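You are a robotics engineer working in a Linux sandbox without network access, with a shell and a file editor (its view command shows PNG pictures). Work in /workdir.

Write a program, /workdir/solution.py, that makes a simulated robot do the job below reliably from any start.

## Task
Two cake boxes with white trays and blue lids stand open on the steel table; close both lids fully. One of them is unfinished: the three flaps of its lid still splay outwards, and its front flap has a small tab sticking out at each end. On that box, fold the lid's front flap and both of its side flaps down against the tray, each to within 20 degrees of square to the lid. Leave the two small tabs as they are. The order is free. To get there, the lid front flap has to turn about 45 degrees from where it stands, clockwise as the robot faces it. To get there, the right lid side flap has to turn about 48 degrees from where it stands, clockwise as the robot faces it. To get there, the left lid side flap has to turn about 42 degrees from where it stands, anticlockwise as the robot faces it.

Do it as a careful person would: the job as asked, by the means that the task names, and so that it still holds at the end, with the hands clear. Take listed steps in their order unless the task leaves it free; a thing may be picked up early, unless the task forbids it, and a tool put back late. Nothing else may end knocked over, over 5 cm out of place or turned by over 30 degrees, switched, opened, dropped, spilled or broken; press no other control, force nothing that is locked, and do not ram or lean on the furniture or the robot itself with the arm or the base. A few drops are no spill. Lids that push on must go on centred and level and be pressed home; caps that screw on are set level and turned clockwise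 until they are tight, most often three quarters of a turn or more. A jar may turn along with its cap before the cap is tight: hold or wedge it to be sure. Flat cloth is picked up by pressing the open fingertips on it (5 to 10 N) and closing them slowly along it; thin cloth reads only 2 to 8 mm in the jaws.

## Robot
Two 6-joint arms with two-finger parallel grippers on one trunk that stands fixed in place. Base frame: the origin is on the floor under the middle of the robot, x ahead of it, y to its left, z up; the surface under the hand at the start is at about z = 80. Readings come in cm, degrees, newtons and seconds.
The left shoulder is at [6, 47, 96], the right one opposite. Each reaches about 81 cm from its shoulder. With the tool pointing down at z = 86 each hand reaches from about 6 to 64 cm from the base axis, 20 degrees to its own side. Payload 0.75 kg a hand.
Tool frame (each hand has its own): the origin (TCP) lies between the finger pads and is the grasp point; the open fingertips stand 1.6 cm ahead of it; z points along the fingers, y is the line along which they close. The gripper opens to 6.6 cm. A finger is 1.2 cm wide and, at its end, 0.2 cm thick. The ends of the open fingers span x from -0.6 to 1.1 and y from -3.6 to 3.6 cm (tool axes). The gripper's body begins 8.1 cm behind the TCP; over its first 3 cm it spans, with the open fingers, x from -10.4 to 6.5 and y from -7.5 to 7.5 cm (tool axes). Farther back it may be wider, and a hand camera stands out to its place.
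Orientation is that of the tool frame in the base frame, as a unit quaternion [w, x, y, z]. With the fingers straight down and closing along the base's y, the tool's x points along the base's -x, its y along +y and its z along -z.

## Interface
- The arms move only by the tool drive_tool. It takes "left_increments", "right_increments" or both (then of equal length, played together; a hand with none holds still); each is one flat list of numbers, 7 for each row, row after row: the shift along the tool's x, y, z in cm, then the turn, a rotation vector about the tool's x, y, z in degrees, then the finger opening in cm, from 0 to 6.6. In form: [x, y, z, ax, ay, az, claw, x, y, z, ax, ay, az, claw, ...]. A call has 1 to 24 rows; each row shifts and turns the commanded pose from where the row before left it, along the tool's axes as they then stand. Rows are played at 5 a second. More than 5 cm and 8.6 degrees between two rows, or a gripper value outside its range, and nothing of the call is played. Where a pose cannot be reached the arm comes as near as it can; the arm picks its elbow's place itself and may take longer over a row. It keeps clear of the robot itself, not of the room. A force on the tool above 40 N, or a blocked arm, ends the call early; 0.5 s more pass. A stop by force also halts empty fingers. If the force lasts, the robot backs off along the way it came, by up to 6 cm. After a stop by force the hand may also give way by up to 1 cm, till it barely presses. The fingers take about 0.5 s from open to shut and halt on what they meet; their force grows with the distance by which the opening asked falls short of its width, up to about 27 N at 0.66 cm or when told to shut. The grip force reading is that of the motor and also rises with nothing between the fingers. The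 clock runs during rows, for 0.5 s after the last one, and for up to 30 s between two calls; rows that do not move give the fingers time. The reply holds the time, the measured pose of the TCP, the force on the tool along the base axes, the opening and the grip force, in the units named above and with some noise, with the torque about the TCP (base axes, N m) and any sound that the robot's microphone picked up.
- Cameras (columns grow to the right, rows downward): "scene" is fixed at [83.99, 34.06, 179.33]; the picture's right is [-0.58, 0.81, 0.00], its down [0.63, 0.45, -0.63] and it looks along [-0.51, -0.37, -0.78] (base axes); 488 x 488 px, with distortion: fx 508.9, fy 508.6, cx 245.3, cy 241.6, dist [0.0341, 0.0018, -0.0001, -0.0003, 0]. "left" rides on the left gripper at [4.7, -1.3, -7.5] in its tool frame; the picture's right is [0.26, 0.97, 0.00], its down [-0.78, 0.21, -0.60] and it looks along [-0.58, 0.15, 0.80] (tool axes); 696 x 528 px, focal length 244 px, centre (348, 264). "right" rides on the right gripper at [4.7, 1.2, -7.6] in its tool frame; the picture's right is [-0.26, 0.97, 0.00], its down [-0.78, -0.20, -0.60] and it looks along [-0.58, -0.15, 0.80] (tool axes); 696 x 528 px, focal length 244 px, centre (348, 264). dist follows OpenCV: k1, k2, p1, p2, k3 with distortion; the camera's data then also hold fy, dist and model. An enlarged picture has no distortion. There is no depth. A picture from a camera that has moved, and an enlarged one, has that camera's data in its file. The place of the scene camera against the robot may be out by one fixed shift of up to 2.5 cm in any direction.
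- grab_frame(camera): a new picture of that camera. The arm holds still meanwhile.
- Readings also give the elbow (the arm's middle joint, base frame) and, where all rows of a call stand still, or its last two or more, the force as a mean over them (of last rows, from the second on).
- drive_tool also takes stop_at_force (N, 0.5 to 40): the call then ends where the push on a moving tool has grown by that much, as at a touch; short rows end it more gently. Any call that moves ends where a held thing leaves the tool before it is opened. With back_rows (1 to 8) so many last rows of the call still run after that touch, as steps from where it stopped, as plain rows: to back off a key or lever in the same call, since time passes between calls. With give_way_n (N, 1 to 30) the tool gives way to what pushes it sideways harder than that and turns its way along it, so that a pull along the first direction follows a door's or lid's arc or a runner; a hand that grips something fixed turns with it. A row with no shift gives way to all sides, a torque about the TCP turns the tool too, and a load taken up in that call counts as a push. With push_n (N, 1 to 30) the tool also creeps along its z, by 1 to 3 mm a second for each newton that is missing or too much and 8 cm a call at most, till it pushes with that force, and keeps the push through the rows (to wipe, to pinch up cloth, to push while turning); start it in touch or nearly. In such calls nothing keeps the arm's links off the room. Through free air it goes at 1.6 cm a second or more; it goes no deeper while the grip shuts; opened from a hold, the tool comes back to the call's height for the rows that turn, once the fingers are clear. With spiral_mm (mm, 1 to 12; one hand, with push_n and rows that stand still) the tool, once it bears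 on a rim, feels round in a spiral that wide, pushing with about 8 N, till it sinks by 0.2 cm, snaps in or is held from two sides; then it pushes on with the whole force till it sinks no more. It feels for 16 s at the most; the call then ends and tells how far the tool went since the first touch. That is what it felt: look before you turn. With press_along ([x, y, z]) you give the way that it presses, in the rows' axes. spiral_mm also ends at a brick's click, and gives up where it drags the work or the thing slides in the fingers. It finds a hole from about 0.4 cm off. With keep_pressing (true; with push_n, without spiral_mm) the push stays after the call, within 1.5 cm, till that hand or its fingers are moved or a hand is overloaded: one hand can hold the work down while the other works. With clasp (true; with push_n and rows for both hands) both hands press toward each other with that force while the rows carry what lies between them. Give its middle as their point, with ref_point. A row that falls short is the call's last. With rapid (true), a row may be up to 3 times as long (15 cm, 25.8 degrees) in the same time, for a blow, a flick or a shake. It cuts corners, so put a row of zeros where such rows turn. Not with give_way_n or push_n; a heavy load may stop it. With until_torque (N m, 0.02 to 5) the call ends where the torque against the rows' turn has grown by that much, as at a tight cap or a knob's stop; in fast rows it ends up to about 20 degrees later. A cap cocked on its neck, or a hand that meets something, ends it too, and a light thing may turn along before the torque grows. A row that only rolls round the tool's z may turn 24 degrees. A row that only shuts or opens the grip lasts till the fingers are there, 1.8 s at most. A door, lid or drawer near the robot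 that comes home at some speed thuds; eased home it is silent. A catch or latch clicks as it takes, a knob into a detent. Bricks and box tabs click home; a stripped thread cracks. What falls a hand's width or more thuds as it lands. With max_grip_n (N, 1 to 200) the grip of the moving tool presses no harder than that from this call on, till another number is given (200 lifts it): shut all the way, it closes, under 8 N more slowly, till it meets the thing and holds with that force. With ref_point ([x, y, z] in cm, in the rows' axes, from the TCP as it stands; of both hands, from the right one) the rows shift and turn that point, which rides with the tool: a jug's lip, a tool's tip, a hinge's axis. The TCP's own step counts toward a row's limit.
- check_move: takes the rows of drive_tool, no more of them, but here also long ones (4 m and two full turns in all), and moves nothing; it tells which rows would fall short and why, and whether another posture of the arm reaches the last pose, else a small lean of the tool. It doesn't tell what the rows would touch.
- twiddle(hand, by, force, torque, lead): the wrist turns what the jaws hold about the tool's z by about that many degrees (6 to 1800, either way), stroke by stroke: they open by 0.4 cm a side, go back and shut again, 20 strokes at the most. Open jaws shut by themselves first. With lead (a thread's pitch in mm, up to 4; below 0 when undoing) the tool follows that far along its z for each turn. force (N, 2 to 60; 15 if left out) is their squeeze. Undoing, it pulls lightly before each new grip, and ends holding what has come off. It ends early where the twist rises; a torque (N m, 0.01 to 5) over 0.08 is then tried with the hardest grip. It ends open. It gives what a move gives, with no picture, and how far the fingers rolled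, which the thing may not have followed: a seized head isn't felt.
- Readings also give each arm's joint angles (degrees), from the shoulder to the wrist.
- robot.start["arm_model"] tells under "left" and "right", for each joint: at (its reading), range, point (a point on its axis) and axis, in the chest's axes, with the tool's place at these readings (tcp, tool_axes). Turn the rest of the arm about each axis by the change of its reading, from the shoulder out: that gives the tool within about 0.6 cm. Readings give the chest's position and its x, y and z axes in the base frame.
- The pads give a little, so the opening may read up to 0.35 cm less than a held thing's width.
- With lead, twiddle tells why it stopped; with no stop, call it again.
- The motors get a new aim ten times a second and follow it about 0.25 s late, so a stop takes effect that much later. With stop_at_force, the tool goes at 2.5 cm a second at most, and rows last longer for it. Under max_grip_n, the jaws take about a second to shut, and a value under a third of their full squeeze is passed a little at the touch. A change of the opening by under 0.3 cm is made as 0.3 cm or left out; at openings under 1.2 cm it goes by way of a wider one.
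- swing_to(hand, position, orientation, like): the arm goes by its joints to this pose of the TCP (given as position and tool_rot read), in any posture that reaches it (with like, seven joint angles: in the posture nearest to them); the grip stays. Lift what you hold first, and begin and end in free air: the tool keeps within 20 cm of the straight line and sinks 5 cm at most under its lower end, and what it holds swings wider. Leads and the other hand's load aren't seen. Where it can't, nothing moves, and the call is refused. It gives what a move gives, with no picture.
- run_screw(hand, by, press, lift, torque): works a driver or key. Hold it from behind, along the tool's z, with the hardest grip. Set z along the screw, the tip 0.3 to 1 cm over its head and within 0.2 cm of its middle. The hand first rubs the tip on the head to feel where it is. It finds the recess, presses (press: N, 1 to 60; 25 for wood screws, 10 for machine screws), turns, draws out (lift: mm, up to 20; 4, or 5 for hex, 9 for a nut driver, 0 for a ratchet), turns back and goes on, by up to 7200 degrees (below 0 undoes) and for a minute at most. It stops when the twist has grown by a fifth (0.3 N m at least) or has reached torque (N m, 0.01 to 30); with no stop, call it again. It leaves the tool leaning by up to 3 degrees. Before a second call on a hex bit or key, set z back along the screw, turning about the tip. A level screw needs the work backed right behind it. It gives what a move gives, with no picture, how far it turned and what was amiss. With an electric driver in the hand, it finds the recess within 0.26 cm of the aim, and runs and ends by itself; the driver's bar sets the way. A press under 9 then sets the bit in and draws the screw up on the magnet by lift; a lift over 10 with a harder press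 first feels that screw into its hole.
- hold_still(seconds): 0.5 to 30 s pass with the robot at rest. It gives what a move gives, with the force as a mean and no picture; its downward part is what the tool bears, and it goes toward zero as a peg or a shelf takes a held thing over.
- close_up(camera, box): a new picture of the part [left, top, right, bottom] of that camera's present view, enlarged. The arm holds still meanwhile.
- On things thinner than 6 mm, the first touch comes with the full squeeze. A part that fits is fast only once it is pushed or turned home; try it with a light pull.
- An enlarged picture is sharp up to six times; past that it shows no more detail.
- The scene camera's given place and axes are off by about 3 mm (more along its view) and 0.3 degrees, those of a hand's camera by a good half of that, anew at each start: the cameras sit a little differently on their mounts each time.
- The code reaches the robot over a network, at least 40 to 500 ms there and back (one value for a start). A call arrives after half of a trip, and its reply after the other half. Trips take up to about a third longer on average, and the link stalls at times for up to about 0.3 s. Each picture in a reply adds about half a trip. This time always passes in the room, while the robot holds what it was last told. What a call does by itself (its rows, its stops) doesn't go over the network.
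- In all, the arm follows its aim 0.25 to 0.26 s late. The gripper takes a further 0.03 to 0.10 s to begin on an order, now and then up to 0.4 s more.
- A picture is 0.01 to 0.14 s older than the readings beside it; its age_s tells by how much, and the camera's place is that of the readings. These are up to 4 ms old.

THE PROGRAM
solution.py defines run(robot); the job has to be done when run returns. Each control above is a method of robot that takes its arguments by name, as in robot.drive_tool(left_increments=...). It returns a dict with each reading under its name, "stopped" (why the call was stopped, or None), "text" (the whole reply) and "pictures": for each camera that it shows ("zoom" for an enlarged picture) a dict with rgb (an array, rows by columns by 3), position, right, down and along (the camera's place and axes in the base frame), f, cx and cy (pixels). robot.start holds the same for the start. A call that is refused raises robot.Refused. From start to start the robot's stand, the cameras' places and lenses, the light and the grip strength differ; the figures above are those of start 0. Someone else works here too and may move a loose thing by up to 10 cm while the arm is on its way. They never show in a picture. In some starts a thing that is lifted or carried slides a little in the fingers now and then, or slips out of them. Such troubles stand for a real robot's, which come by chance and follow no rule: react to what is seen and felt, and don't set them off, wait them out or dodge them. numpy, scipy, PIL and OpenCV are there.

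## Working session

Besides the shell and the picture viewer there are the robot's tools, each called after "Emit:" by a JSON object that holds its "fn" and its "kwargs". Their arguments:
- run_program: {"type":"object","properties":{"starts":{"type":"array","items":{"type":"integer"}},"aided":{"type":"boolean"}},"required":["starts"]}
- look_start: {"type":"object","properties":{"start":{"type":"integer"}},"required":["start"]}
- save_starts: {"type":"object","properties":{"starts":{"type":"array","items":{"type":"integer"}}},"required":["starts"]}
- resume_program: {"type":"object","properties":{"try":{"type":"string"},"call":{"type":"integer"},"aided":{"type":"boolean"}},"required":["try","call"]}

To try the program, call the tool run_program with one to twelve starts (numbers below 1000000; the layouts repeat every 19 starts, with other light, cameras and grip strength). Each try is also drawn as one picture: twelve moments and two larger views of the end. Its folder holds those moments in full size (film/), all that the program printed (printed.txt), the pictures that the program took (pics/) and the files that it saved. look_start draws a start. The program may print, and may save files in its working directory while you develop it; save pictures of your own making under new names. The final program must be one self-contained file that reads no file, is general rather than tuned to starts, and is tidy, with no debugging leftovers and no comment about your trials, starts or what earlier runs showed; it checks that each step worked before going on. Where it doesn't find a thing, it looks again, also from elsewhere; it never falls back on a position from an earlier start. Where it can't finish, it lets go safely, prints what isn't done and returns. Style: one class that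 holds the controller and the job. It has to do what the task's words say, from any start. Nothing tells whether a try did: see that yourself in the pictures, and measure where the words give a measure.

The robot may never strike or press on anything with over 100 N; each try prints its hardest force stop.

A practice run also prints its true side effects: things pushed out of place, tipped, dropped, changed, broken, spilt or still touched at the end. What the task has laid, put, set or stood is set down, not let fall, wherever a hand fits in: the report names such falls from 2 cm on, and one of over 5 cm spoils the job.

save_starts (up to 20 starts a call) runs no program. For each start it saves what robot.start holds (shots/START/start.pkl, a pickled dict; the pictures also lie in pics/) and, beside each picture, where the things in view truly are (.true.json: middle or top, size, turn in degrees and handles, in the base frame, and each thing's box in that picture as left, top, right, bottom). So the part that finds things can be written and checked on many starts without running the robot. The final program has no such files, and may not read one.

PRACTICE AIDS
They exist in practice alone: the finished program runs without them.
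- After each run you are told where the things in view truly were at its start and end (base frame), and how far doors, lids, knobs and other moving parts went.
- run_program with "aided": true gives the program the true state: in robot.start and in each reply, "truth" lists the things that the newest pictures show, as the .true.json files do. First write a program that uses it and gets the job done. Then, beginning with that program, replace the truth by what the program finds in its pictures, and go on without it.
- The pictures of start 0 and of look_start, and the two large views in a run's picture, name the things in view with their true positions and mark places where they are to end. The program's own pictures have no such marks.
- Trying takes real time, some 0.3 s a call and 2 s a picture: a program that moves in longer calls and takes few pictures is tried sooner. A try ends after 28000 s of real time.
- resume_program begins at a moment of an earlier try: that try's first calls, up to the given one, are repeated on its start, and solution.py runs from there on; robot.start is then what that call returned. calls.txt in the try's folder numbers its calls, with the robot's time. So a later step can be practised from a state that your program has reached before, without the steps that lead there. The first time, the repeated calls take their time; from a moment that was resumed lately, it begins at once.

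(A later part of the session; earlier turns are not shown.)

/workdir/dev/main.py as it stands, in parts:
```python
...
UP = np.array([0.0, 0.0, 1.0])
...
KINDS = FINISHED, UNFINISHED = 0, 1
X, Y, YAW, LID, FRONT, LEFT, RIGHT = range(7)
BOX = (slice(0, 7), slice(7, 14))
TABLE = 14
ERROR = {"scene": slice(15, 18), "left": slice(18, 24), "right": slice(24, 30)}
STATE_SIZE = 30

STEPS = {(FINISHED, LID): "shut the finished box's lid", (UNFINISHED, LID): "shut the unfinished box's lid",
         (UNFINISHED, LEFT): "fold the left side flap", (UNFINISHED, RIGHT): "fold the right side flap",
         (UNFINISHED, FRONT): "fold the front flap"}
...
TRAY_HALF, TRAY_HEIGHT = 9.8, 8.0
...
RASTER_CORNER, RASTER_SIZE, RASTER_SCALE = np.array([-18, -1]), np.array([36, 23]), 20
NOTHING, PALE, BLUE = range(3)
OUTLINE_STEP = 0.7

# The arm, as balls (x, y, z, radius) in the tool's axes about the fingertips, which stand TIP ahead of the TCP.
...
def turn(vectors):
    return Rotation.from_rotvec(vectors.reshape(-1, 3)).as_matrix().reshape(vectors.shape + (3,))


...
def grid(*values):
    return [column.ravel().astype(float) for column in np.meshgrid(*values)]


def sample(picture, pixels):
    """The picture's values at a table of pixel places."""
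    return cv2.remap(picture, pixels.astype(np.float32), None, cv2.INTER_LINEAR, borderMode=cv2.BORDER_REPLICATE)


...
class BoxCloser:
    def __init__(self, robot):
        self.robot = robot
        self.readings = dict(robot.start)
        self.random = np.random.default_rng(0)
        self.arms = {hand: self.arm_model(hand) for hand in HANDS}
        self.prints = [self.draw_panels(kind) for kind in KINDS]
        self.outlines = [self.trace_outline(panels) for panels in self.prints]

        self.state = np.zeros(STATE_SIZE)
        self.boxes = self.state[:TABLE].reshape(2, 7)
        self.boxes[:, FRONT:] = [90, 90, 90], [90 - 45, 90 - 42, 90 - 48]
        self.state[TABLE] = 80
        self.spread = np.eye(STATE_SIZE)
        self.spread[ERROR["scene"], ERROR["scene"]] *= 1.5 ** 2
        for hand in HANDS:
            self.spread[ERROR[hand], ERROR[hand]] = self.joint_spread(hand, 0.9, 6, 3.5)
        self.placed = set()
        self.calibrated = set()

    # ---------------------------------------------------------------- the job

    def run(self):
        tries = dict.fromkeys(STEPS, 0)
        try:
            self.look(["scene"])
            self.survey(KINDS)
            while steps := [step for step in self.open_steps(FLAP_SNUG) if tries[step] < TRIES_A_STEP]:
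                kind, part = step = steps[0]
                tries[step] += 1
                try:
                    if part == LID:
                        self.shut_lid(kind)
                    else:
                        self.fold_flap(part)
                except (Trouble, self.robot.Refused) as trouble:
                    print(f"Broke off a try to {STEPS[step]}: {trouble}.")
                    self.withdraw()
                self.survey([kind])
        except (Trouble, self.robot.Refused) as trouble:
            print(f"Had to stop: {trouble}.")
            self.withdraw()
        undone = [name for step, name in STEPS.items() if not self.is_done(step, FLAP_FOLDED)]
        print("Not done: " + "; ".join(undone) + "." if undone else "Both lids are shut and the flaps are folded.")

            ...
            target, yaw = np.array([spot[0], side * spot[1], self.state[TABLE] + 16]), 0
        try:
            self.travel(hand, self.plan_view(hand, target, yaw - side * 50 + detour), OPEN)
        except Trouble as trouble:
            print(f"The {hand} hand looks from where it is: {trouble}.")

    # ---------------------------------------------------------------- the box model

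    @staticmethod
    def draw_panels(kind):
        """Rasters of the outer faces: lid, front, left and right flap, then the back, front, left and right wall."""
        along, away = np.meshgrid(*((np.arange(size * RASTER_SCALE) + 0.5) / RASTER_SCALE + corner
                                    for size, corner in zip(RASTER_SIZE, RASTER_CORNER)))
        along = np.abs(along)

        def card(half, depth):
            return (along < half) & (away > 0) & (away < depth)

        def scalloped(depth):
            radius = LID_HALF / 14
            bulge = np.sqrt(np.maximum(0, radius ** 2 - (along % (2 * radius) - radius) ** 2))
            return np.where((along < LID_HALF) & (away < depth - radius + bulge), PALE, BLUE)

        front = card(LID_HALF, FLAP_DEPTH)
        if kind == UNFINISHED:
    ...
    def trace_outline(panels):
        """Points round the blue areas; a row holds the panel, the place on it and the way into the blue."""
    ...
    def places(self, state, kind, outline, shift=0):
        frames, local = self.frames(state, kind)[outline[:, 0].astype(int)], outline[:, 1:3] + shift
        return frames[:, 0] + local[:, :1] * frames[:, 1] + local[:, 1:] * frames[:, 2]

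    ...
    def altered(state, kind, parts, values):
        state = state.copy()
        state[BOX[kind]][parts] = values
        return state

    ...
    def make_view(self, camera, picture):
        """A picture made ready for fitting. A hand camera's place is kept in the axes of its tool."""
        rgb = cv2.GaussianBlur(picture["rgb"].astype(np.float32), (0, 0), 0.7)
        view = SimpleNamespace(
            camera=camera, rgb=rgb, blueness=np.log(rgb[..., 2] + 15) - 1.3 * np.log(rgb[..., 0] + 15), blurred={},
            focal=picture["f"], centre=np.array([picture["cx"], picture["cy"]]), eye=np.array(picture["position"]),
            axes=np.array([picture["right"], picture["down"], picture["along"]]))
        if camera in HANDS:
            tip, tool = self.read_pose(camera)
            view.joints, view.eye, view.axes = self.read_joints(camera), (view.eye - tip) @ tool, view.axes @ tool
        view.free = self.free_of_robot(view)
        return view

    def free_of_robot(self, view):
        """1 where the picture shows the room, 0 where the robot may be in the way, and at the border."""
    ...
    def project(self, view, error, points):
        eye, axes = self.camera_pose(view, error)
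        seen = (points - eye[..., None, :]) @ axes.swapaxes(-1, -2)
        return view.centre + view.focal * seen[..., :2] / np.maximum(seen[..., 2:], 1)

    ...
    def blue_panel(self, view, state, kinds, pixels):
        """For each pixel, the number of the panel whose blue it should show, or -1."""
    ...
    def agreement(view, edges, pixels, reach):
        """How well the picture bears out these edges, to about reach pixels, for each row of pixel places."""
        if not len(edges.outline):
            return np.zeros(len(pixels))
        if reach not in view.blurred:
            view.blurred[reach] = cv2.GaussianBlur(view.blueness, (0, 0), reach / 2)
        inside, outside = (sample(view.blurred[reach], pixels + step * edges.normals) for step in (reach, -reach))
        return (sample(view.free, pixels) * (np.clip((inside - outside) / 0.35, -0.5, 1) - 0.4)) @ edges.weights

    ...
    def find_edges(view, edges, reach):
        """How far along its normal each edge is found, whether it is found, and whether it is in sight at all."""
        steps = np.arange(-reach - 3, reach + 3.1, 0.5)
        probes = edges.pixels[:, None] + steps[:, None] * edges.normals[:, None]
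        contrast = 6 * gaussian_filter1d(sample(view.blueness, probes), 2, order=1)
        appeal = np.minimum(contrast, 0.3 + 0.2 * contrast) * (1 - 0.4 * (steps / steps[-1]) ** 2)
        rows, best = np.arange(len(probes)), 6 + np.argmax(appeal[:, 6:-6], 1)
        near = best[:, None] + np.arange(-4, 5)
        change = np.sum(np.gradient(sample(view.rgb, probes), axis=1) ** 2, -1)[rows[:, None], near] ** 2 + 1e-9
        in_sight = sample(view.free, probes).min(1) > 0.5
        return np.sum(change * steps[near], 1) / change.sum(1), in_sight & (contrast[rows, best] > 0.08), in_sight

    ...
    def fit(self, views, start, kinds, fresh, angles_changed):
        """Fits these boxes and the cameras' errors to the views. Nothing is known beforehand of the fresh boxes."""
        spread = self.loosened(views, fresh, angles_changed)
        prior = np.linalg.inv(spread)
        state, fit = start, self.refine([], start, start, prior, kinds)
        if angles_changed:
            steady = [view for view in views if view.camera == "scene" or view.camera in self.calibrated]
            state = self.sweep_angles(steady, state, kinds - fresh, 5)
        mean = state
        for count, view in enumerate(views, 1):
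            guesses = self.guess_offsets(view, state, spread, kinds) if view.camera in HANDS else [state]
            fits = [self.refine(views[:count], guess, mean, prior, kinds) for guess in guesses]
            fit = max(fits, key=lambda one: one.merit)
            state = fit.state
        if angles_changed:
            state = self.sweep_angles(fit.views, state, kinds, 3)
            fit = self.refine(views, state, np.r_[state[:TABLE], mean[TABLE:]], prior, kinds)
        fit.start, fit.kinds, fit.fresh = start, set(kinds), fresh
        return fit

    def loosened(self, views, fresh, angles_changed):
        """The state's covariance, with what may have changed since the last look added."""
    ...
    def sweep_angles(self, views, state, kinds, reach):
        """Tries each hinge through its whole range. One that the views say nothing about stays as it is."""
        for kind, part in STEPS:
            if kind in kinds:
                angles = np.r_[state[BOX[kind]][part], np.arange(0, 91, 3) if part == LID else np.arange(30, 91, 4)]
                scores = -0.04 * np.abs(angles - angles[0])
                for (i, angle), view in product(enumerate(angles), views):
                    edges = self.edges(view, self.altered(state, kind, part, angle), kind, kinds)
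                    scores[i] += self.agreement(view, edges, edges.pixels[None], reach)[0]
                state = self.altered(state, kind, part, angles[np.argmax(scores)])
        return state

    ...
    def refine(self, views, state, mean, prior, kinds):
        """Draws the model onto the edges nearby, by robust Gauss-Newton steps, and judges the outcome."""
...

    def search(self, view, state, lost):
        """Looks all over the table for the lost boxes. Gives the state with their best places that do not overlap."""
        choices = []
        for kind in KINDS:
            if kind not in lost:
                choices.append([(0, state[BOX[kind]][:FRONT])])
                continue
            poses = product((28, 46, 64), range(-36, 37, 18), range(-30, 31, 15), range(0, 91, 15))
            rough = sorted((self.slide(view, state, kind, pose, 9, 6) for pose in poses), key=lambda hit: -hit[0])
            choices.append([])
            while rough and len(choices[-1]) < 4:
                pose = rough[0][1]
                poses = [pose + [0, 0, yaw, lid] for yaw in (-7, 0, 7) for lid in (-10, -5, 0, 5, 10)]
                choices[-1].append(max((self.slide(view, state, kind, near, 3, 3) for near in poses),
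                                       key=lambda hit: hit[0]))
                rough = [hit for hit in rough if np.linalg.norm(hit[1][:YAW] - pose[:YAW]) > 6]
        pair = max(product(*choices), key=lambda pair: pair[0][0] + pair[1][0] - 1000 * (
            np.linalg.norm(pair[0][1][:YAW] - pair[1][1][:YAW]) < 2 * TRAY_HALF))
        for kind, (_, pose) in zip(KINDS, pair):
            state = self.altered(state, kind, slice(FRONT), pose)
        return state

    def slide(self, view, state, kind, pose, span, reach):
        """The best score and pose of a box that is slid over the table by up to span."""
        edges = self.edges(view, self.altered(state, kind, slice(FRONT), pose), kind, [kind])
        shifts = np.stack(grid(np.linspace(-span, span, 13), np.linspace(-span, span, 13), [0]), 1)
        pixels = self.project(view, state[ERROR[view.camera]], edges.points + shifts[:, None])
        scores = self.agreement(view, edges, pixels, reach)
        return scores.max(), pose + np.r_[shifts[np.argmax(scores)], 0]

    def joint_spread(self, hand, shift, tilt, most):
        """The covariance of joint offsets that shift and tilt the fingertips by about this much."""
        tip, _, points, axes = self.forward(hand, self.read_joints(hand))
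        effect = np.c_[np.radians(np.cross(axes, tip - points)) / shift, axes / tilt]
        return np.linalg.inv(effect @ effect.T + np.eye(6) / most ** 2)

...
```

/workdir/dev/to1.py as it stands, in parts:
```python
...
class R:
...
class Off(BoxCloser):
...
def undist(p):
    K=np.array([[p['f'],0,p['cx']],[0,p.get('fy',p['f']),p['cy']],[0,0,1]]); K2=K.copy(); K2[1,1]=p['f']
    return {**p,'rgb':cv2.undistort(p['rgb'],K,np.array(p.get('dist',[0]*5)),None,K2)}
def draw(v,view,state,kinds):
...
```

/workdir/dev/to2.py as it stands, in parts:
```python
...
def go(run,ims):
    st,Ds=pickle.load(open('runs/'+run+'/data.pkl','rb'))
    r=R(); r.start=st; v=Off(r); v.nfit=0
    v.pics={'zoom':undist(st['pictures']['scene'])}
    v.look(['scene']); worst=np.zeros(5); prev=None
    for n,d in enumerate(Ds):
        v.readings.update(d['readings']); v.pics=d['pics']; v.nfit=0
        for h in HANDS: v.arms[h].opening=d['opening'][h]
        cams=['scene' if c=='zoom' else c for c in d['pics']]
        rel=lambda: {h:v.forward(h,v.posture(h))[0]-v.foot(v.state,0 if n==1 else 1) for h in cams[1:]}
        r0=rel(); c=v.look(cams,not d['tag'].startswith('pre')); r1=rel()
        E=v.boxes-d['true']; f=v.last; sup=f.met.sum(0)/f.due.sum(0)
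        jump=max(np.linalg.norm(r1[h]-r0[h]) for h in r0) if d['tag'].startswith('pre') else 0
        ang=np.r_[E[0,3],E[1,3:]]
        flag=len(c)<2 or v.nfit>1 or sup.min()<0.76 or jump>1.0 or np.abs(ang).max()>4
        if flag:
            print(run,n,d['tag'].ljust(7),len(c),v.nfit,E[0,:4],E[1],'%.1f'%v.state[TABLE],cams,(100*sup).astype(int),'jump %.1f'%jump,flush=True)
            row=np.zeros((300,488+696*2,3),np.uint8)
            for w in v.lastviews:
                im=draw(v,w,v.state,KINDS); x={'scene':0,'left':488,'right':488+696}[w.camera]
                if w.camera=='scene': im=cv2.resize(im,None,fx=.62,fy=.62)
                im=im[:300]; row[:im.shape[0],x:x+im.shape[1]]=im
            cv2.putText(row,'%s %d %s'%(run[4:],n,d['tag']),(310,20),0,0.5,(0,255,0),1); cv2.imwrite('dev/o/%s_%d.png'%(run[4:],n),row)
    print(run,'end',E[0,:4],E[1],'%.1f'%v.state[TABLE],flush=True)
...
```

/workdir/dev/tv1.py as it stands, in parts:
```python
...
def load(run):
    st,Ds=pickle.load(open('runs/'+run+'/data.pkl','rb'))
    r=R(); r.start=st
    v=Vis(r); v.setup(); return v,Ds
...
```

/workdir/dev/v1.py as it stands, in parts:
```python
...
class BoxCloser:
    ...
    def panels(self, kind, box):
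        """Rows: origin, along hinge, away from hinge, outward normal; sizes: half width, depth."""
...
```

View /workdir/dev/o/t.png

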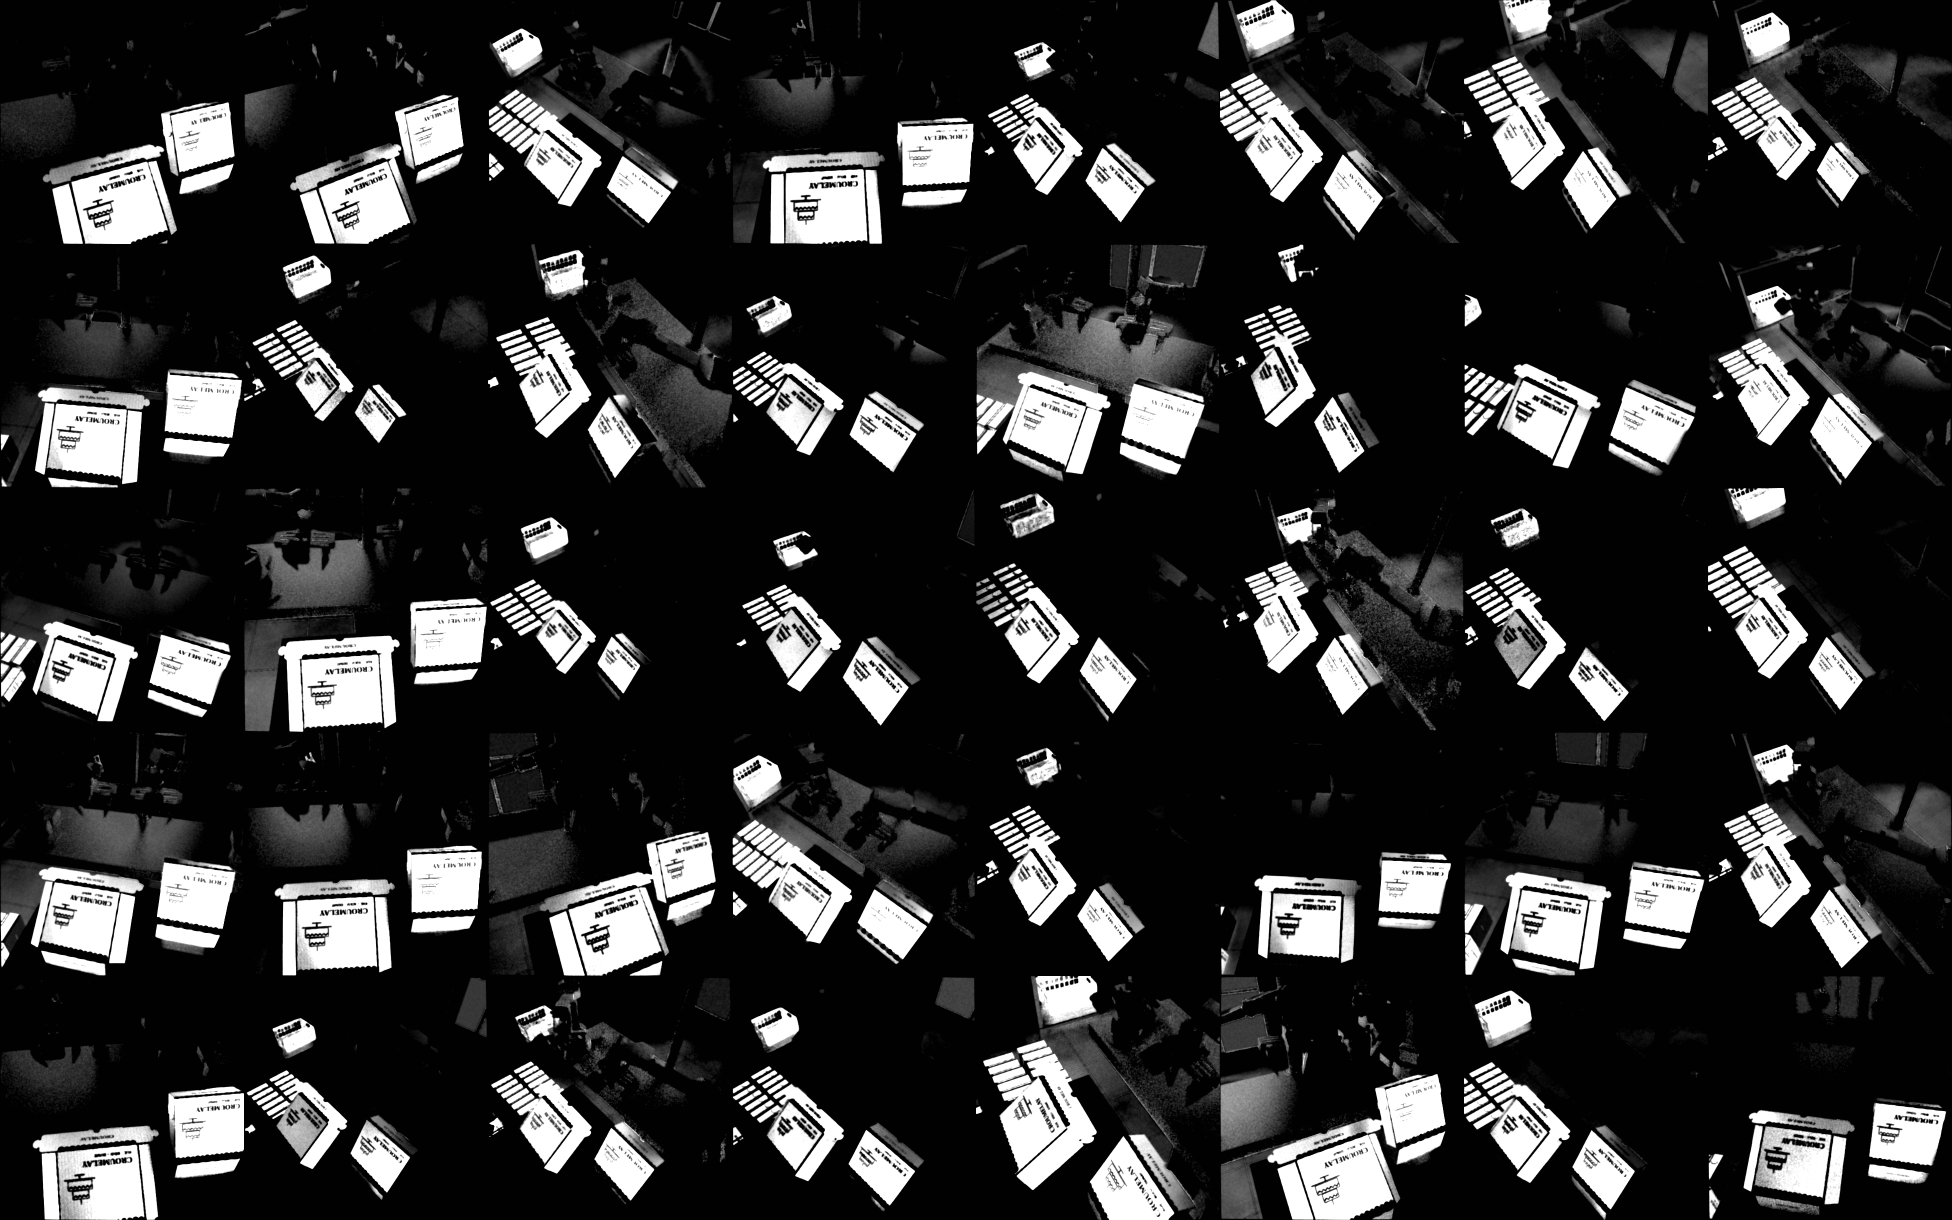

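```bash
cd /workdir && cp dev/main.py dev/main_a.py && python - <<'E'
s=open('dev/main.py').read()
s=s.replace("OUTLINE_STEP = 0.7\n","OUTLINE_STEP, SPOT_STEP = 0.7, 1.5\n")
s=s.replace("""        self.outlines = [self.trace_outline(panels) for panels in self.prints]
""","""        self.outlines = [self.trace_outline(panels) for panels in self.prints]
        self.spots = [self.strew_spots(panels) for panels in self.prints]
""")
s=s.replace('''    @staticmethod
    def foot(state, kind):''','''    @staticmethod
    def strew_spots(panels):
        """Points all over the blue areas; a row holds the panel and the place on it."""
        step = round(SPOT_STEP * RASTER_SCALE)
        panel, away, along = np.nonzero(panels[:, ::step, ::step] == BLUE)
        return np.c_[panel, np.c_[along, away] * SPOT_STEP + RASTER_CORNER]

    @staticmethod
    def foot(state, kind):''')
s=s.replace('''        view.free = self.free_of_robot(view)
''','''        view.free = self.free_of_robot(view)
        view.tint = view.free * np.clip(np.log(rgb + 15) @ np.float32([-10, 5, 5]) - 1.5, -1, 1)
''')
s=s.replace('''    @staticmethod
    def agreement(view''','''    def faces(self, view, state, kind, kinds):
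        """The points of a box's blue areas that should be in sight, with the number of pixels that each stands for."""
        spots = self.spots[kind]
        points = np.array([self.places(state, kind, spots, shift) for shift in np.r_[[[0, 0]], SPOT_STEP * np.eye(2)]])
        pixels = self.project(view, state[ERROR[view.camera]], points)
        keep = self.blue_panel(view, state, kinds, pixels[0]) == 8 * kind + spots[:, 0]
        areas = np.abs(np.linalg.det((pixels[1:] - pixels[0]).swapaxes(0, 1)))
        return SimpleNamespace(points=points[0, keep], areas=areas[keep])

    @staticmethod
    def coverage(view, faces, pixels):
        """How far the picture is blue on these faces, for each row of pixel places."""
        return sample(view.tint, pixels) @ faces.areas / AREA if len(faces.areas) else np.zeros(len(pixels))

    @staticmethod
    def agreement(view''')
s=s.replace('''        edges = self.edges(view, self.altered(state, kind, slice(FRONT), pose), kind, [kind])
        shifts = np.stack(grid(np.linspace(-span, span, 13), np.linspace(-span, span, 13), [0]), 1)
        pixels = self.project(view, state[ERROR[view.camera]], edges.points + shifts[:, None])
        scores = self.agreement(view, edges, pixels, reach)
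''','''        state, error = self.altered(state, kind, slice(FRONT), pose), state[ERROR[view.camera]]
        edges, faces = self.edges(view, state, kind, [kind]), self.faces(view, state, kind, [kind])
        shifts = np.stack(grid(np.linspace(-span, span, 13), np.linspace(-span, span, 13), [0]), 1)
        scores = (self.agreement(view, edges, self.project(view, error, edges.points + shifts[:, None]), reach)
                  + self.coverage(view, faces, self.project(view, error, faces.points + shifts[:, None])))
''')
s=s.replace("STATE_SIZE = 30\n","STATE_SIZE = 30\nimport os; AREA=float(os.environ.get('AREA',100))\n")
open('dev/main.py','w').write(s)
E
cat > dev/ts.py <<'E'
# first search on saved starts
import sys,json; sys.path.insert(0,'dev')
from to1 import *
def truth(n):
    return sum([json.load(open(f'shots/{n}/pics/000_{c}.true.json'))['things'] for c in ('scene','left','right')],[])
if __name__=='__main__':
  S=pickle.load(open('dev/true0.pkl','rb'))
  for n in list(S)[int(sys.argv[1])::2]:
    st=pickle.load(open(f'shots/{n}/start.pkl','rb'))
    r=R(); r.start=st; v=Off(r); v.nfit=0
    v.pics={'zoom':undist(st['pictures']['scene'])}
    t=time.time()
    view=v.make_view('scene',v.pics['zoom'])
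    s=v.search(view,v.state,{0,1})
    f=v.fit([view],s,{0,1},{0,1},True)
    T=S[n].copy(); d=-T[15:18]; eye=view.eye; 
    for k in (0,1):   # where the box would appear without the camera's shift
        p=np.r_[T[7*k:7*k+2],92]+d; p=eye+(p-eye)*(92-eye[2])/(p[2]-eye[2]); T[7*k:7*k+2]=p[:2]
    E0=s-T; E=f.state-T
    bad=np.abs(E[[0,1,7,8]]).max()>1.1 or np.abs(E[[2,9]]).max()>1.5 or np.abs(E[[3,10]]).max()>3 or (f.met/f.due).min()<0.72
    if bad or len(sys.argv)>2: print(n,E0[:4],E0[7:11],'|',E[:4],E[7:14],(100*f.met/f.due).astype(int).ravel(),f.due.ravel(),'%.1fs'%(time.time()-t),flush=True)
    cv2.imwrite(f'dev/o/s{n}.png',draw(v,view,f.state,KINDS))
E
export OMP_NUM_THREADS=1; (python dev/ts.py 0 > /tmp/a.txt & python dev/ts.py 1 > /tmp/b.txt; wait); cat /tmp/a.txt /tmp/b.txt
```

```text
0 [ -0.4  -1.4  -0.  -59.7] [-0.1 -0.4  0.  -1.1] | [ -0.5  -1.5  -0.  -59.1] [-0.3 -0.6 -0.   0.1 -1.5 -1.1 -0.2] [64 93] [185. 313.] 8.7s
4 [-2.6 -0.1 -0.2 10.2] [ 0.  -0.2 -0.1 -1.1] | [-3.2 -0.2  0.2 12.3] [-0.  -0.   0.1  0.9 -0.3  2.1  0.1] [52 86] [276. 237.] 7.8s
8 [  0.2  -2.2   0.1 -59.7] [-0.1 -0.3  0.  -1. ] | [ -0.   -1.6  -0.  -59.9] [-0.  -0.1 -0.  -0.1 -0.9 -1.5 12. ] [60 96] [189. 307.] 8.1s
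12 [-0.6 -0.1  0.1 -4.6] [-0.1 -0.2  0.  -1.1] | [ -0.9   0.2  -0.1 -30. ] [-0.7 -0.4 -0.  -0.1 -1.1 -1.8 -0.5] [80 96] [209. 307.] 8.3s
18 [  0.4  -3.4   8.  -69.6] [ 0.3 -0.6 -0.  -1.1] | [ -0.3  -2.4  -0.  -73.4] [-0.1 -0.9  0.1  0.  -1.1 -3.7  0.9] [59 85] [162. 239.] 7.3s
103 [-0.4  0.2 -0.1 -4.6] [ -0.   -0.   -0.1 -26.1] | [-0.9  0.4  0.2  0.3] [  0.3  -0.3  -0.2 -21.9   1.1  -6.4  -8.1] [95 43] [208. 197.] 8.1s
105 [  0.1  -2.6  -0.  -64.8] [-0.2 -0.2 -0.1  3.9] | [ -0.3  -2.5   0.  -63.8] [-0.2 -0.6 -0.1  0.5 -0.4  0.3  8. ] [53 89] [141. 284.] 7.4s
107 [ -0.3  -2.2  -0.  -24.6] [-0.1 -0.2 -0.  -1. ] | [ -0.2  -3.2   0.4 -31.6] [-0.1 -0.4  0.1  0.1 -0.5 -0.2  2.8] [54 88] [211. 299.] 7.6s
119 [ -0.1  -3.    8.1 -69.8] [ 0.4 -0.6  0.1 -1.1] | [ -0.5  -2.   -0.1 -68.9] [-0.2 -1.1 -0.  -0.1 -2.4 -4.6  4. ] [66 88] [162. 233.] 7.3s
121 [  0.   -2.9  -0.1 -29.6] [ 0.5 -0.3 -0.1 -1. ] | [ -0.2  -2.8   0.3 -27.7] [-0.  -0.6 -0.1  0.7  1.3  1.3 -0. ] [38 84] [191. 224.] 7.2s
123 [  0.1  -2.3   0.  -34.8] [ 0.  -0.4  0.  -1.1] | [ -0.2  -2.7  -0.1 -34.1] [-0.1 -0.3 -0.3  1.   0.8  0.8  0.4] [34 87] [206. 236.] 7.5s
131 [-2.5 -0.3  0.  30.3] [-0.5  0.   0.   3.9] | [-2.2 -0.7  0.  29. ] [-0.1 -0.2 -0.2  0.9  1.3  0.8  0.8] [37 84] [209. 218.] 7.2s
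133 [ -0.3  -2.1   0.1 -69.7] [ 0.1 -0.6  0.  -1. ] | [ -0.3  -1.9  -0.  -68.2] [-0.1 -0.8  0.1 -0.5 -2.7 -5.2  4. ] [63 85] [139. 234.] 7.6s
139 [ -0.3   0.2   0.1 -29.6] [-0.4 -0.2  0.1 -1.1] | [ -0.7   0.5  -0.1 -26.8] [-0.5 -0.3 -0.1 -0.1 -0.9 -1.6 -0.4] [78 94] [208. 348.] 8.0s
5 [ -0.5   0.5  -0.1 -29.6] [ -0.9  -0.2  -0.1 -11.2] | [ -1.7   0.8  -0.2 -23.1] [-1.3 -0.3  0.  -0.4 -1.2 -0.4 -0.5] [61 96] [215. 260.] 8.1s
11 [ -0.   -1.5  -0.1 -34.7] [ 0.3 -0.6 -0.  -1.1] | [ -0.2  -1.1   0.4 -10.8] [-0.1 -0.6 -0.   0.  -0.7 -0.5  8. ] [50 85] [264. 221.] 7.2s
13 [-0.4 -0.3  0.1 -4.6] [-0.5 -0.7  0.  -6.1] | [ -0.6  -0.    0.1 -22.3] [-0.5 -0.3 -0.1 -0.1 -1.6 -1.6 -0.6] [82 94] [195. 315.] 8.3s
15 [ -0.2  -0.4   0.1 -49.8] [-0.2 -0.8  0.1 -6.1] | [ -0.6   0.1  -0.3 -46.2] [-0.4 -0.5 -0.1 -0.4 -1.5 -2.8 -0.4] [65 90] [195. 319.] 7.7s
110 [  9.4 -28.1  -0.    5.2] [ 0.2 -0.2 -0.1 -1.1] | [  9.6 -29.3  -0.2   4.3] [-0.1 -0.2 -0.2  0.5  1.7  0.6  4. ] [66 82] [ 78. 129.] 7.5s
112 [  0.    0.1  -0.  -34.7] [-0.1 -0.2 -0.2 -1.1] | [ -1.   -0.    0.1 -34. ] [-0.7 -0.7  0.1 -0.4 -1.2 -2.2 -0.4] [68 91] [195. 323.] 7.7s
116 [ -0.3   0.1  -0.  -49.7] [ 0.2 -0.2  0.  -1.1] | [ -0.9  -0.1   0.  -46.7] [-0.6 -0.6 -0.  -0.2 -0.6 -1.5 -0.3] [69 90] [195. 320.] 7.7s
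120 [  0.6  -5.1   8.1 -69.8] [-0.1 -0.5 -0.  -1.1] | [ -0.4  -4.8  -0.  -76.4] [-0.2 -0.7 -0.1  0.3 -1.3 -3.9  8. ] [56 90] [162. 290.] 7.6s
122 [  0.2  -1.4  -0.1 -54.6] [ 0.1 -0.7 -0.1 -1. ] | [ -0.3  -1.1   0.1 -22.8] [-0.1 -0.6  0.   0.4  1.2  1.1  8. ] [46 82] [201. 230.] 7.0s
124 [-0.7  0.2 -0.1 -4.6] [ 0.1 -0.1 -0.2 -1. ] | [ -1.1   0.2   0.1 -23.8] [-0.8 -0.5  0.  -0.1 -0.5 -2.  -0.1] [85 94] [195. 339.] 7.9s
126 [-0.7  0.2 -0.1  0.4] [-0.2 -0.   7.9 43.9] | [-0.9  0.8  0.1  0.4] [-1.6  0.2 -0.4 46.2  1.2  0.4 -2.8] [92 40] [179. 207.] 7.4s
128 [-2.3 -0.1  0.  30.5] [ 0.1 -0.6  0.  -1. ] | [-2.  -0.6  0.   7. ] [-0.  -0.4 -0.1  0.  -0.3 -0.9  8. ] [41 88] [262. 230.] 7.3s
134 [ -0.2  -1.7   0.1 -64.7] [ 0.3 -0.3  0.  -1. ] | [ -0.3  -1.9  -0.  -64.5] [-0.1 -0.4 -0.2  0.6  0.3  0.6  8. ] [47 82] [140. 232.] 7.6s
136 [ -0.3  -3.9   8.  -34.6] [ 0.1 -0.7 -0.  -1.1] | [-0.4 -4.7  0.1  0.1] [-0.1 -0.9 -0.   0.1 -1.1 -1.1  0.8] [49 84] [211. 232.] 8.0s
138 [ -0.3  -2.8  -0.1 -69.8] [ 0.3 -0.1 -0.1 -1.1] | [ -0.3  -3.    0.1 -69.2] [-0.2 -0.5  0.  -0.1 -1.5 -3.5  8. ] [61 93] [163. 301.] 7.9s
```

```bash
cd /workdir && cat > /tmp/t.py <<'E'
import sys; sys.path.insert(0,'dev')
from ts import *
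np.set_printoptions(precision=2,suppress=True,linewidth=220)
S=pickle.load(open('dev/true0.pkl','rb'))
res={}
V=[(r,sc,fl,off,ar) for r in (1.5,2,3) for sc in (0.1,0.2,0.35) for fl in (-0.5,0) for off in (0.3,0.45) for ar in (0,1)]
for n in list(S)[int(sys.argv[1])::2]:
    s=S[n]
    st=pickle.load(open(f'shots/{n}/start.pkl','rb'))
    r=R(); r.start=st; v=Off(r); v.nfit=0
    view=v.make_view('scene',undist(st['pictures']['scene']))
    bl={r:cv2.GaussianBlur(view.blueness,(0,0),r/2) for r in (1.5,2,3)}
    shifts=np.stack(grid(np.linspace(-4,4,21),np.linspace(-4,4,21),[0]),1)
    for k in (0,1):
        A=np.r_[s[7*k+3]+2,np.arange(0,91,6)]; sc={x:[] for x in V}
        for a in A:
            t=v.altered(s,k,slice(4),s[7*k:7*k+4]*[1,1,1,0]+[.15,.15,1,a]); e=v.edges(view,t,k,[k]); f=v.faces(view,t,k,[k])
            px=v.project(view,s[15:18],e.points+shifts[:,None]); fr=sample(view.free,px)
            cov=v.coverage(view,f,v.project(view,s[15:18],f.points+shifts[:,None]))
            D={r:sample(bl[r],px+r*e.normals)-sample(bl[r],px-r*e.normals) for r in bl}
            for x in V:
                r,c,fl,off,ar=x
                sc[x].append(((fr*(np.clip(D[r]/c,fl,1)-off))@e.weights+ar*cov*.5).max())
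        for x in V:
            y=np.array(sc[x]); res.setdefault(x,[]).append((y[0]-y[np.abs(A-A[0])>11].max())/e.weights.sum())
pickle.dump(res,open(f'/tmp/res{sys.argv[1]}.pkl','wb'))
E
export OMP_NUM_THREADS=1; (python /tmp/t.py 0 & python /tmp/t.py 1; wait); python - <<'E'
import pickle,numpy as np
np.set_printoptions(precision=2,suppress=True,linewidth=220)
a,b=(pickle.load(open(f'/tmp/res{i}.pkl','rb')) for i in (0,1))
rows=[(np.mean(np.array(a[x]+b[x])<0),x,np.percentile((a[x]+b[x])[::2],[0,10,50]),np.percentile((a[x]+b[x])[1::2],[0,10,50])) for x in a]
for r in sorted(rows,key=lambda r:r[0])[:25]+sorted(rows,key=lambda r:r[0])[-4:]: print('%.2f'%r[0],*r[1:])
E
```

```text
0.00 (1.5, 0.1, 0, 0.3, 1) [0.   0.07 0.22] [0.11 0.13 0.28]
0.00 (1.5, 0.1, 0, 0.45, 1) [0.01 0.05 0.18] [0.11 0.14 0.28]
0.00 (2, 0.1, 0, 0.3, 1) [0.   0.07 0.2 ] [0.09 0.12 0.24]
0.00 (2, 0.1, 0, 0.45, 1) [0.01 0.04 0.16] [0.09 0.12 0.25]
0.01 (1.5, 0.1, -0.5, 0.3, 1) [-0.01  0.04  0.19] [0.11 0.14 0.3 ]
0.01 (1.5, 0.1, 0, 0.3, 0) [-0.05  0.08  0.17] [0.15 0.17 0.23]
0.01 (1.5, 0.1, 0, 0.45, 0) [-0.05  0.05  0.14] [0.15 0.17 0.23]
0.01 (1.5, 0.2, 0, 0.3, 1) [-0.    0.08  0.23] [0.11 0.15 0.31]
0.01 (1.5, 0.2, 0, 0.45, 1) [-0.04  0.04  0.2 ] [0.12 0.16 0.31]
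0.01 (2, 0.2, 0, 0.3, 1) [-0.01  0.06  0.23] [0.11 0.14 0.28]
0.01 (3, 0.2, 0, 0.3, 1) [-0.02  0.04  0.17] [0.07 0.1  0.23]
0.02 (1.5, 0.2, -0.5, 0.3, 1) [-0.05  0.03  0.2 ] [0.13 0.16 0.35]
0.02 (1.5, 0.2, 0, 0.3, 0) [-0.06  0.07  0.18] [0.14 0.19 0.27]
0.02 (1.5, 0.35, 0, 0.3, 1) [-0.02  0.05  0.2 ] [0.09 0.16 0.35]
0.02 (2, 0.1, 0, 0.3, 0) [-0.05  0.05  0.16] [0.11 0.14 0.2 ]
0.02 (2, 0.1, 0, 0.45, 0) [-0.05  0.04  0.13] [0.11 0.14 0.19]
0.02 (2, 0.2, 0, 0.3, 0) [-0.07  0.07  0.18] [0.13 0.17 0.23]
0.02 (2, 0.2, 0, 0.45, 0) [-0.06  0.03  0.14] [0.13 0.17 0.23]
0.02 (2, 0.2, 0, 0.45, 1) [-0.03  0.03  0.19] [0.12 0.14 0.28]
0.02 (2, 0.35, 0, 0.3, 1) [-0.02  0.04  0.2 ] [0.08 0.15 0.31]
0.02 (3, 0.1, 0, 0.3, 1) [-0.03  0.03  0.15] [0.02 0.07 0.18]
0.02 (3, 0.2, 0, 0.3, 0) [-0.09  0.04  0.13] [0.08 0.13 0.18]
0.03 (1.5, 0.1, -0.5, 0.3, 0) [-0.06  0.03  0.12] [0.16 0.17 0.26]
0.03 (1.5, 0.2, 0, 0.45, 0) [-0.05  0.03  0.14] [0.13 0.19 0.27]
0.03 (2, 0.1, -0.5, 0.3, 1) [-0.05  0.03  0.17] [0.09 0.13 0.27]
0.12 (3, 0.35, -0.5, 0.45, 1) [-0.18 -0.05  0.08] [0.09 0.14 0.28]
0.14 (3, 0.1, -0.5, 0.45, 0) [-0.12 -0.07  0.05] [-0.01  0.09  0.16]
0.15 (3, 0.2, -0.5, 0.45, 0) [-0.12 -0.06  0.06] [0.07 0.13 0.2 ]
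0.19 (3, 0.35, -0.5, 0.45, 0) [-0.13 -0.06  0.02] [0.12 0.16 0.25]
```

```bash
cd /workdir && python - <<'E'
s=open('dev/main.py').read()
s=s.replace("import os; AREA=float(os.environ.get('AREA',100))\n","")
s=s.replace("faces.areas / AREA","faces.areas / 200")
s=s.replace("(np.clip((inside - outside) / 0.35, -0.5, 1) - 0.4)","(np.clip((inside - outside) / 0.18, 0, 1) - 0.33)")
a=s.index("    def search(self"); b=s.index("    def slide(self")
s=s[:a]+'''    def search(self, view, state, lost):
        """Looks all over the table for the lost boxes. Gives the state with their best places that do not overlap."""
        choices = [self.candidates(view, state, kind) if kind in lost else [(0, state[BOX[kind]][:FRONT])]
                   for kind in KINDS]
        pair = max(product(*choices), key=lambda pair: pair[0][0] + pair[1][0] - 1000 * (
            np.linalg.norm(pair[0][1][:YAW] - pair[1][1][:YAW]) < 2 * TRAY_HALF))
        for kind, (_, pose) in zip(KINDS, pair):
            state = self.altered(state, kind, slice(FRONT), pose)
        return state

    def candidates(self, view, state, kind):
        """Merits and poses (place, turn and lid angle) of a box at the three likeliest places."""
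        prior, found = np.linalg.inv(self.loosened([view], {kind}, True)), []
        poses = product((28, 46, 64), range(-36, 37, 18), range(-30, 31, 15), range(0, 91, 15))
        rough = self.slide(view, state, kind, poses, 9, 6)
        for _ in range(3):
            x, y, yaw, _ = rough[0]
            poses = product([x], [y], yaw + np.arange(-8, 9, 4), range(0, 91, 6))
            for pose in self.slide(view, state, kind, poses, 3.6, 3)[:4]:
                guess = self.altered(state, kind, slice(FRONT), pose)
                fit = self.refine([view], guess, guess, prior, {kind})
                found.append((fit.merit, fit.state[BOX[kind]][:FRONT]))
            rough = rough[np.hypot(rough[:, X] - x, rough[:, Y] - y) > 8]
        return found

'''+s[b:]
a=s.index("    def slide(self"); b=s.index("    def joint_spread(")
s=s[:a]+'''    def slide(self, view, state, kind, poses, span, reach):
        """Slides a box from each pose by up to span to where it fits best. Gives these poses, the best first."""
        shifts = np.stack(grid(np.linspace(-span, span, 13), np.linspace(-span, span, 13), [0]), 1)
        error, hits = state[ERROR[view.camera]], []
        for pose in poses:
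            state = self.altered(state, kind, slice(FRONT), pose)
            edges, faces = self.edges(view, state, kind, [kind]), self.faces(view, state, kind, [kind])
            scores = (self.agreement(view, edges, self.project(view, error, edges.points + shifts[:, None]), reach)
                      + self.coverage(view, faces, self.project(view, error, faces.points + shifts[:, None])))
            hits.append([-scores.max(), *(pose + np.r_[shifts[np.argmax(scores)], 0])])
        return np.array(sorted(hits))[:, 1:]

'''+s[b:]
open('dev/main.py','w').write(s)
s=open('dev/ts.py').read()
s=s.replace("    s=v.search(view,v.state,{0,1})","""    rs=np.random.default_rng(n); a=rs.uniform(-25,25)*int(os.environ.get('ROT',0)); Rz=turn(np.radians(a)*UP); c=np.array([45,10,0])
    view.eye=c+Rz@(view.eye-c); view.axes=view.axes@Rz.T
    S[n][15:18]=Rz@S[n][15:18]
    for k in (0,1): S[n][7*k:7*k+3]=(c+Rz@(np.r_[S[n][7*k:7*k+2],0]-c))+[0,0,a+S[n][7*k+2]]
    s=v.search(view,v.state,{0,1})""").replace("import sys,json","import sys,json,os")
open('dev/ts.py','w').write(s)
E
export OMP_NUM_THREADS=1 ROT=1; (python dev/ts.py 0 > /tmp/a.txt & python dev/ts.py 1 > /tmp/b.txt; wait); cat /tmp/a.txt /tmp/b.txt
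```

```text
101 [-1.3  0.5  0.   0.3] [-0.8  0.1 -0.1 -0.4] | [-1.4  0.5 -0.1  0.2] [-0.8  0.1 -0.1 -0.3 -0.9 -0.  -1.8] [97 97] [241. 235.] 10.9s
125 [-0.9  0.1  0.1 -0.1] [-0.7 -0.4  0.   0. ] | [-1.1  0.1  0.2  0.5] [-0.7 -0.4  0.  -0.2 -0.7 36.2 -0.1] [97 96] [222. 250.] 11.1s
137 [-1.2  0.6  0.1 -0.3] [-0.9  0.1  0.  -0.1] | [-1.3  0.6  0.2  0.1] [-0.9  0.1  0.  -0.1 -0.7 -0.3 -1.1] [94 97] [215. 250.] 10.8s
5 [-1.7  0.2  0.  -0.6] [-1.1 -0.7  0.  -0.3] | [-1.9  0.1  0.2  1. ] [-1.2 -0.7  0.  -0.1 -1.1 -0.9 -0.6] [75 96] [211. 260.] 10.9s
13 [-0.8 -0.2 -0.1  2.3] [-0.3 -0.4 -0.  -0.4] | [ -0.6  -0.2   0.1 -22.3] [-0.4 -0.5 -0.1 -0.4 -2.3 -1.5 -0.8] [82 94] [195. 314.] 10.5s
100 [-1.   0.4  0.1  0.2] [-0.8  0.  -0.2 -0.4] | [-1.2  0.5  0.1  0.3] [-0.7 -0.  -0.1  0.1 -0.8 -0.5 -0.3] [94 90] [218. 239.] 10.2s
110 [ 25.9 -23.3  -0.  -21.5] [ 0.  -0.5 -0.2  0.6] | [ 25.5 -24.2  -0.  -18.3] [-0.  -0.4 -0.3  0.9  1.2 -0.6  1.6] [44 86] [ 81. 129.] 9.0s
120 [-0.2 -0.2 -0.1  0.4] [ 0.  -0.4 -0.1  0.4] | [-0.2 -0.5 -0.   0.1] [ 0.1 -0.8 -0.1  0.1 -2.5 -7.3  8. ] [68 87] [273. 291.] 9.6s
122 [-0.3 -0.3  0.1  0.3] [ 0.  -0.6 -0.   0.6] | [-0.3 -0.3  0.1  0.2] [ 0.1 -0.7  0.1  0.2  0.6  0.4  8. ] [68 84] [266. 230.] 9.6s
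124 [-0.9 -0.1  0.1 -0.3] [-0.6 -0.6  0.1 -0.2] | [-1.1 -0.1  0.2  1.6] [-0.7 -0.7  0.  -0.1 -0.6 -1.9 -0.3] [84 94] [211. 339.] 10.7s
126 [-0.5  1.1  0.1  0. ] [-0.6  0.7 -0.2 -0.2] | [-0.6  1.4  0.2  0.7] [-0.6  0.8 -0.2 -0.3 -2.2  0.  -2.1] [92 92] [213. 267.] 10.6s
```

```bash
cd /workdir && python - <<'E'
import cv2,numpy as np
cv2.imwrite('dev/o/t.png',np.hstack([cv2.imread(f'dev/o/s{n}.png') for n in (110,120,122,13)]))
E
```

```text
(no output)
```

View /workdir/dev/o/t.png

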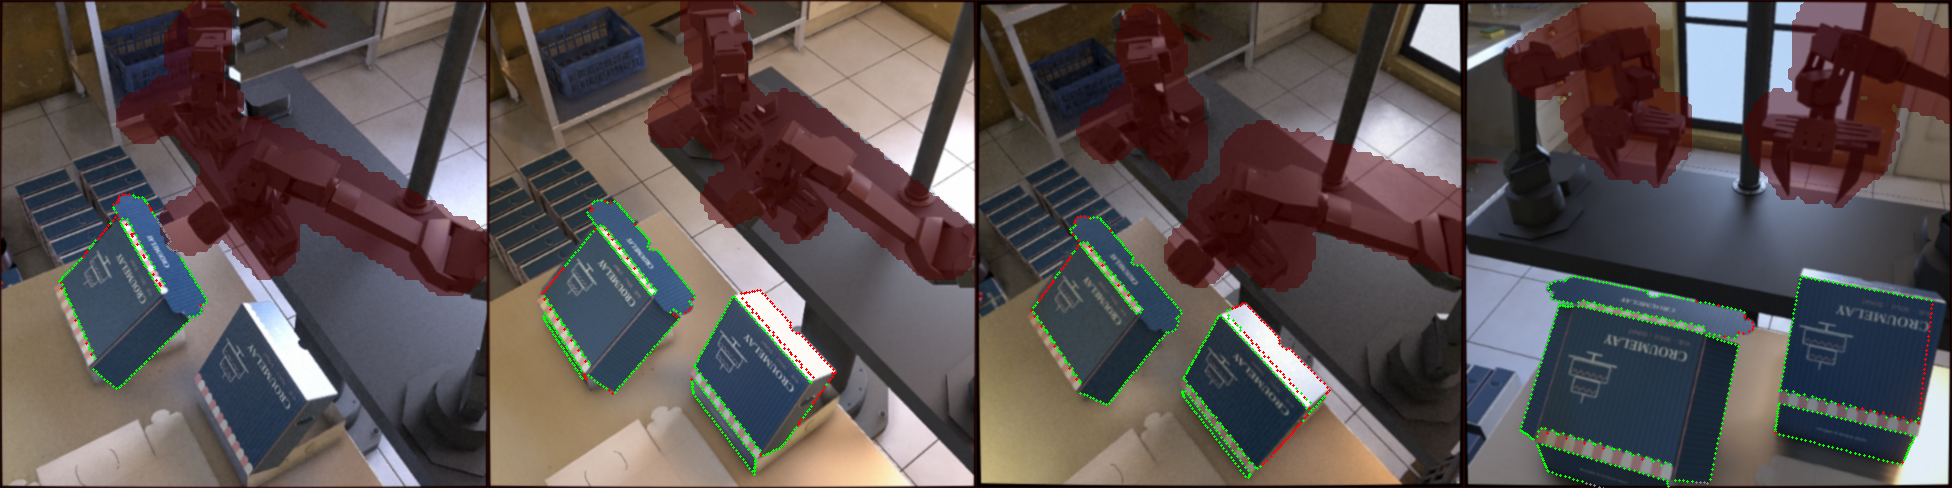

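```bash
cd /workdir && python - <<'E'
s=open('dev/main.py').read()
def rep(a,b):
    global s
    assert s.count(a)==1,(s.count(a),a)
    s=s.replace(a,b)
rep('''        self.calibrated = set()
''','''        self.calibrated = set()
        self.tries = dict.fromkeys(STEPS, 0)
''')
rep('''        tries = dict.fromkeys(STEPS, 0)
        try:''','''        try:''')
rep("if tries[step] < TRIES","if self.tries[step] < TRIES")
rep("                tries[step] += 1","                self.tries[step] += 1")
rep('''        """Tries each hinge through its whole range. One that the views say nothing about stays as it is."""
        for kind, part in STEPS:
            if kind in kinds:''','''        """Tries each hinge that has been worked on through its whole range. One that no view shows stays as it is."""
        for kind, part in STEPS:
            if kind in kinds and self.tries[kind, part]:''')
rep('''            state = self.sweep_angles(fit.views, state, kinds, 3)
            fit = self.refine(views, state, np.r_[state[:TABLE], mean[TABLE:]], prior, kinds)
''','''            state = self.sweep_angles(fit.views, state, kinds, 3)
            swept = self.refine(views, state, np.r_[state[:TABLE], mean[TABLE:]], prior, kinds)
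            fit = max(fit, swept, key=lambda one: one.merit)
''')
rep('''at the three likeliest places''','''at the likeliest places''')
rep('''        for _ in range(3):
            x, y, yaw, _ = rough[0]''','''        for _ in range(4):
            x, y, yaw, _ = rough[0]''')
rep("rough[:, Y] - y) > 8]","rough[:, Y] - y) > 12]")
rep('''        view.tint = ''','''        view.glare = np.clip((np.minimum(rgb[..., 2], 2 * rgb[..., 2] - rgb[..., 0]) - 190) / 30, 0, 1)
        view.tint = ''')
rep('''        return (sample(view.free, pixels) * (np.clip((inside - outside) / 0.18, 0, 1) - 0.33)) @ edges.weights''',
'''        owed = 0.33 * (1 - sample(view.glare, pixels + reach * edges.normals))
        return (sample(view.free, pixels) * (np.clip((inside - outside) / 0.18, 0, 1) - owed)) @ edges.weights''')
rep('''        in_sight = sample(view.free, probes).min(1) > 0.5
''','''        glaring = sample(view.glare, edges.pixels[:, None] + 2 * edges.normals[:, None])[:, 0] > 0.5
        in_sight = (sample(view.free, probes).min(1) > 0.5) & ((contrast[rows, best] > 0.08) | ~glaring)
''')
open('dev/main.py','w').write(s)
for f in ('dev/to1.py','dev/to2.py'):
    t=open(f).read()
    t=t.replace("        cams=['scene' if","        k={'lidA':(0,LID),'lidB':(1,LID),'left':(1,LEFT),'right':(1,RIGHT),'front':(1,FRONT)}.get(d['tag'].strip('-'),d.get('step'))\n        if k: v.tries[k]+=1\n        cams=['scene' if")
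    open(f,'w').write(t)
E
export OMP_NUM_THREADS=1 ROT=0; (python dev/ts.py 0 > /tmp/a.txt & python dev/ts.py 1 > /tmp/b.txt; wait); cat /tmp/a.txt /tmp/b.txt
```

```text
5 [-1.8  0.6  0.2  0.9] [-1.3 -0.4  0.1 -0.8] | [-1.8  0.6  0.1  0.3] [-1.3 -0.4  0.  -0.4 -1.5 -0.8 -0.6] [72 96] [210. 260.] 13.1s
126 [-0.9  0.8  0.1  0. ] [ -6.1   0.7  -1.2 -21.3] | [-1.   0.8  0.2  0.4] [ -7.3   0.8  -1.  -22.8  -8.5  -4.1  -2.1] [92 38] [218. 316.] 12.0s
```

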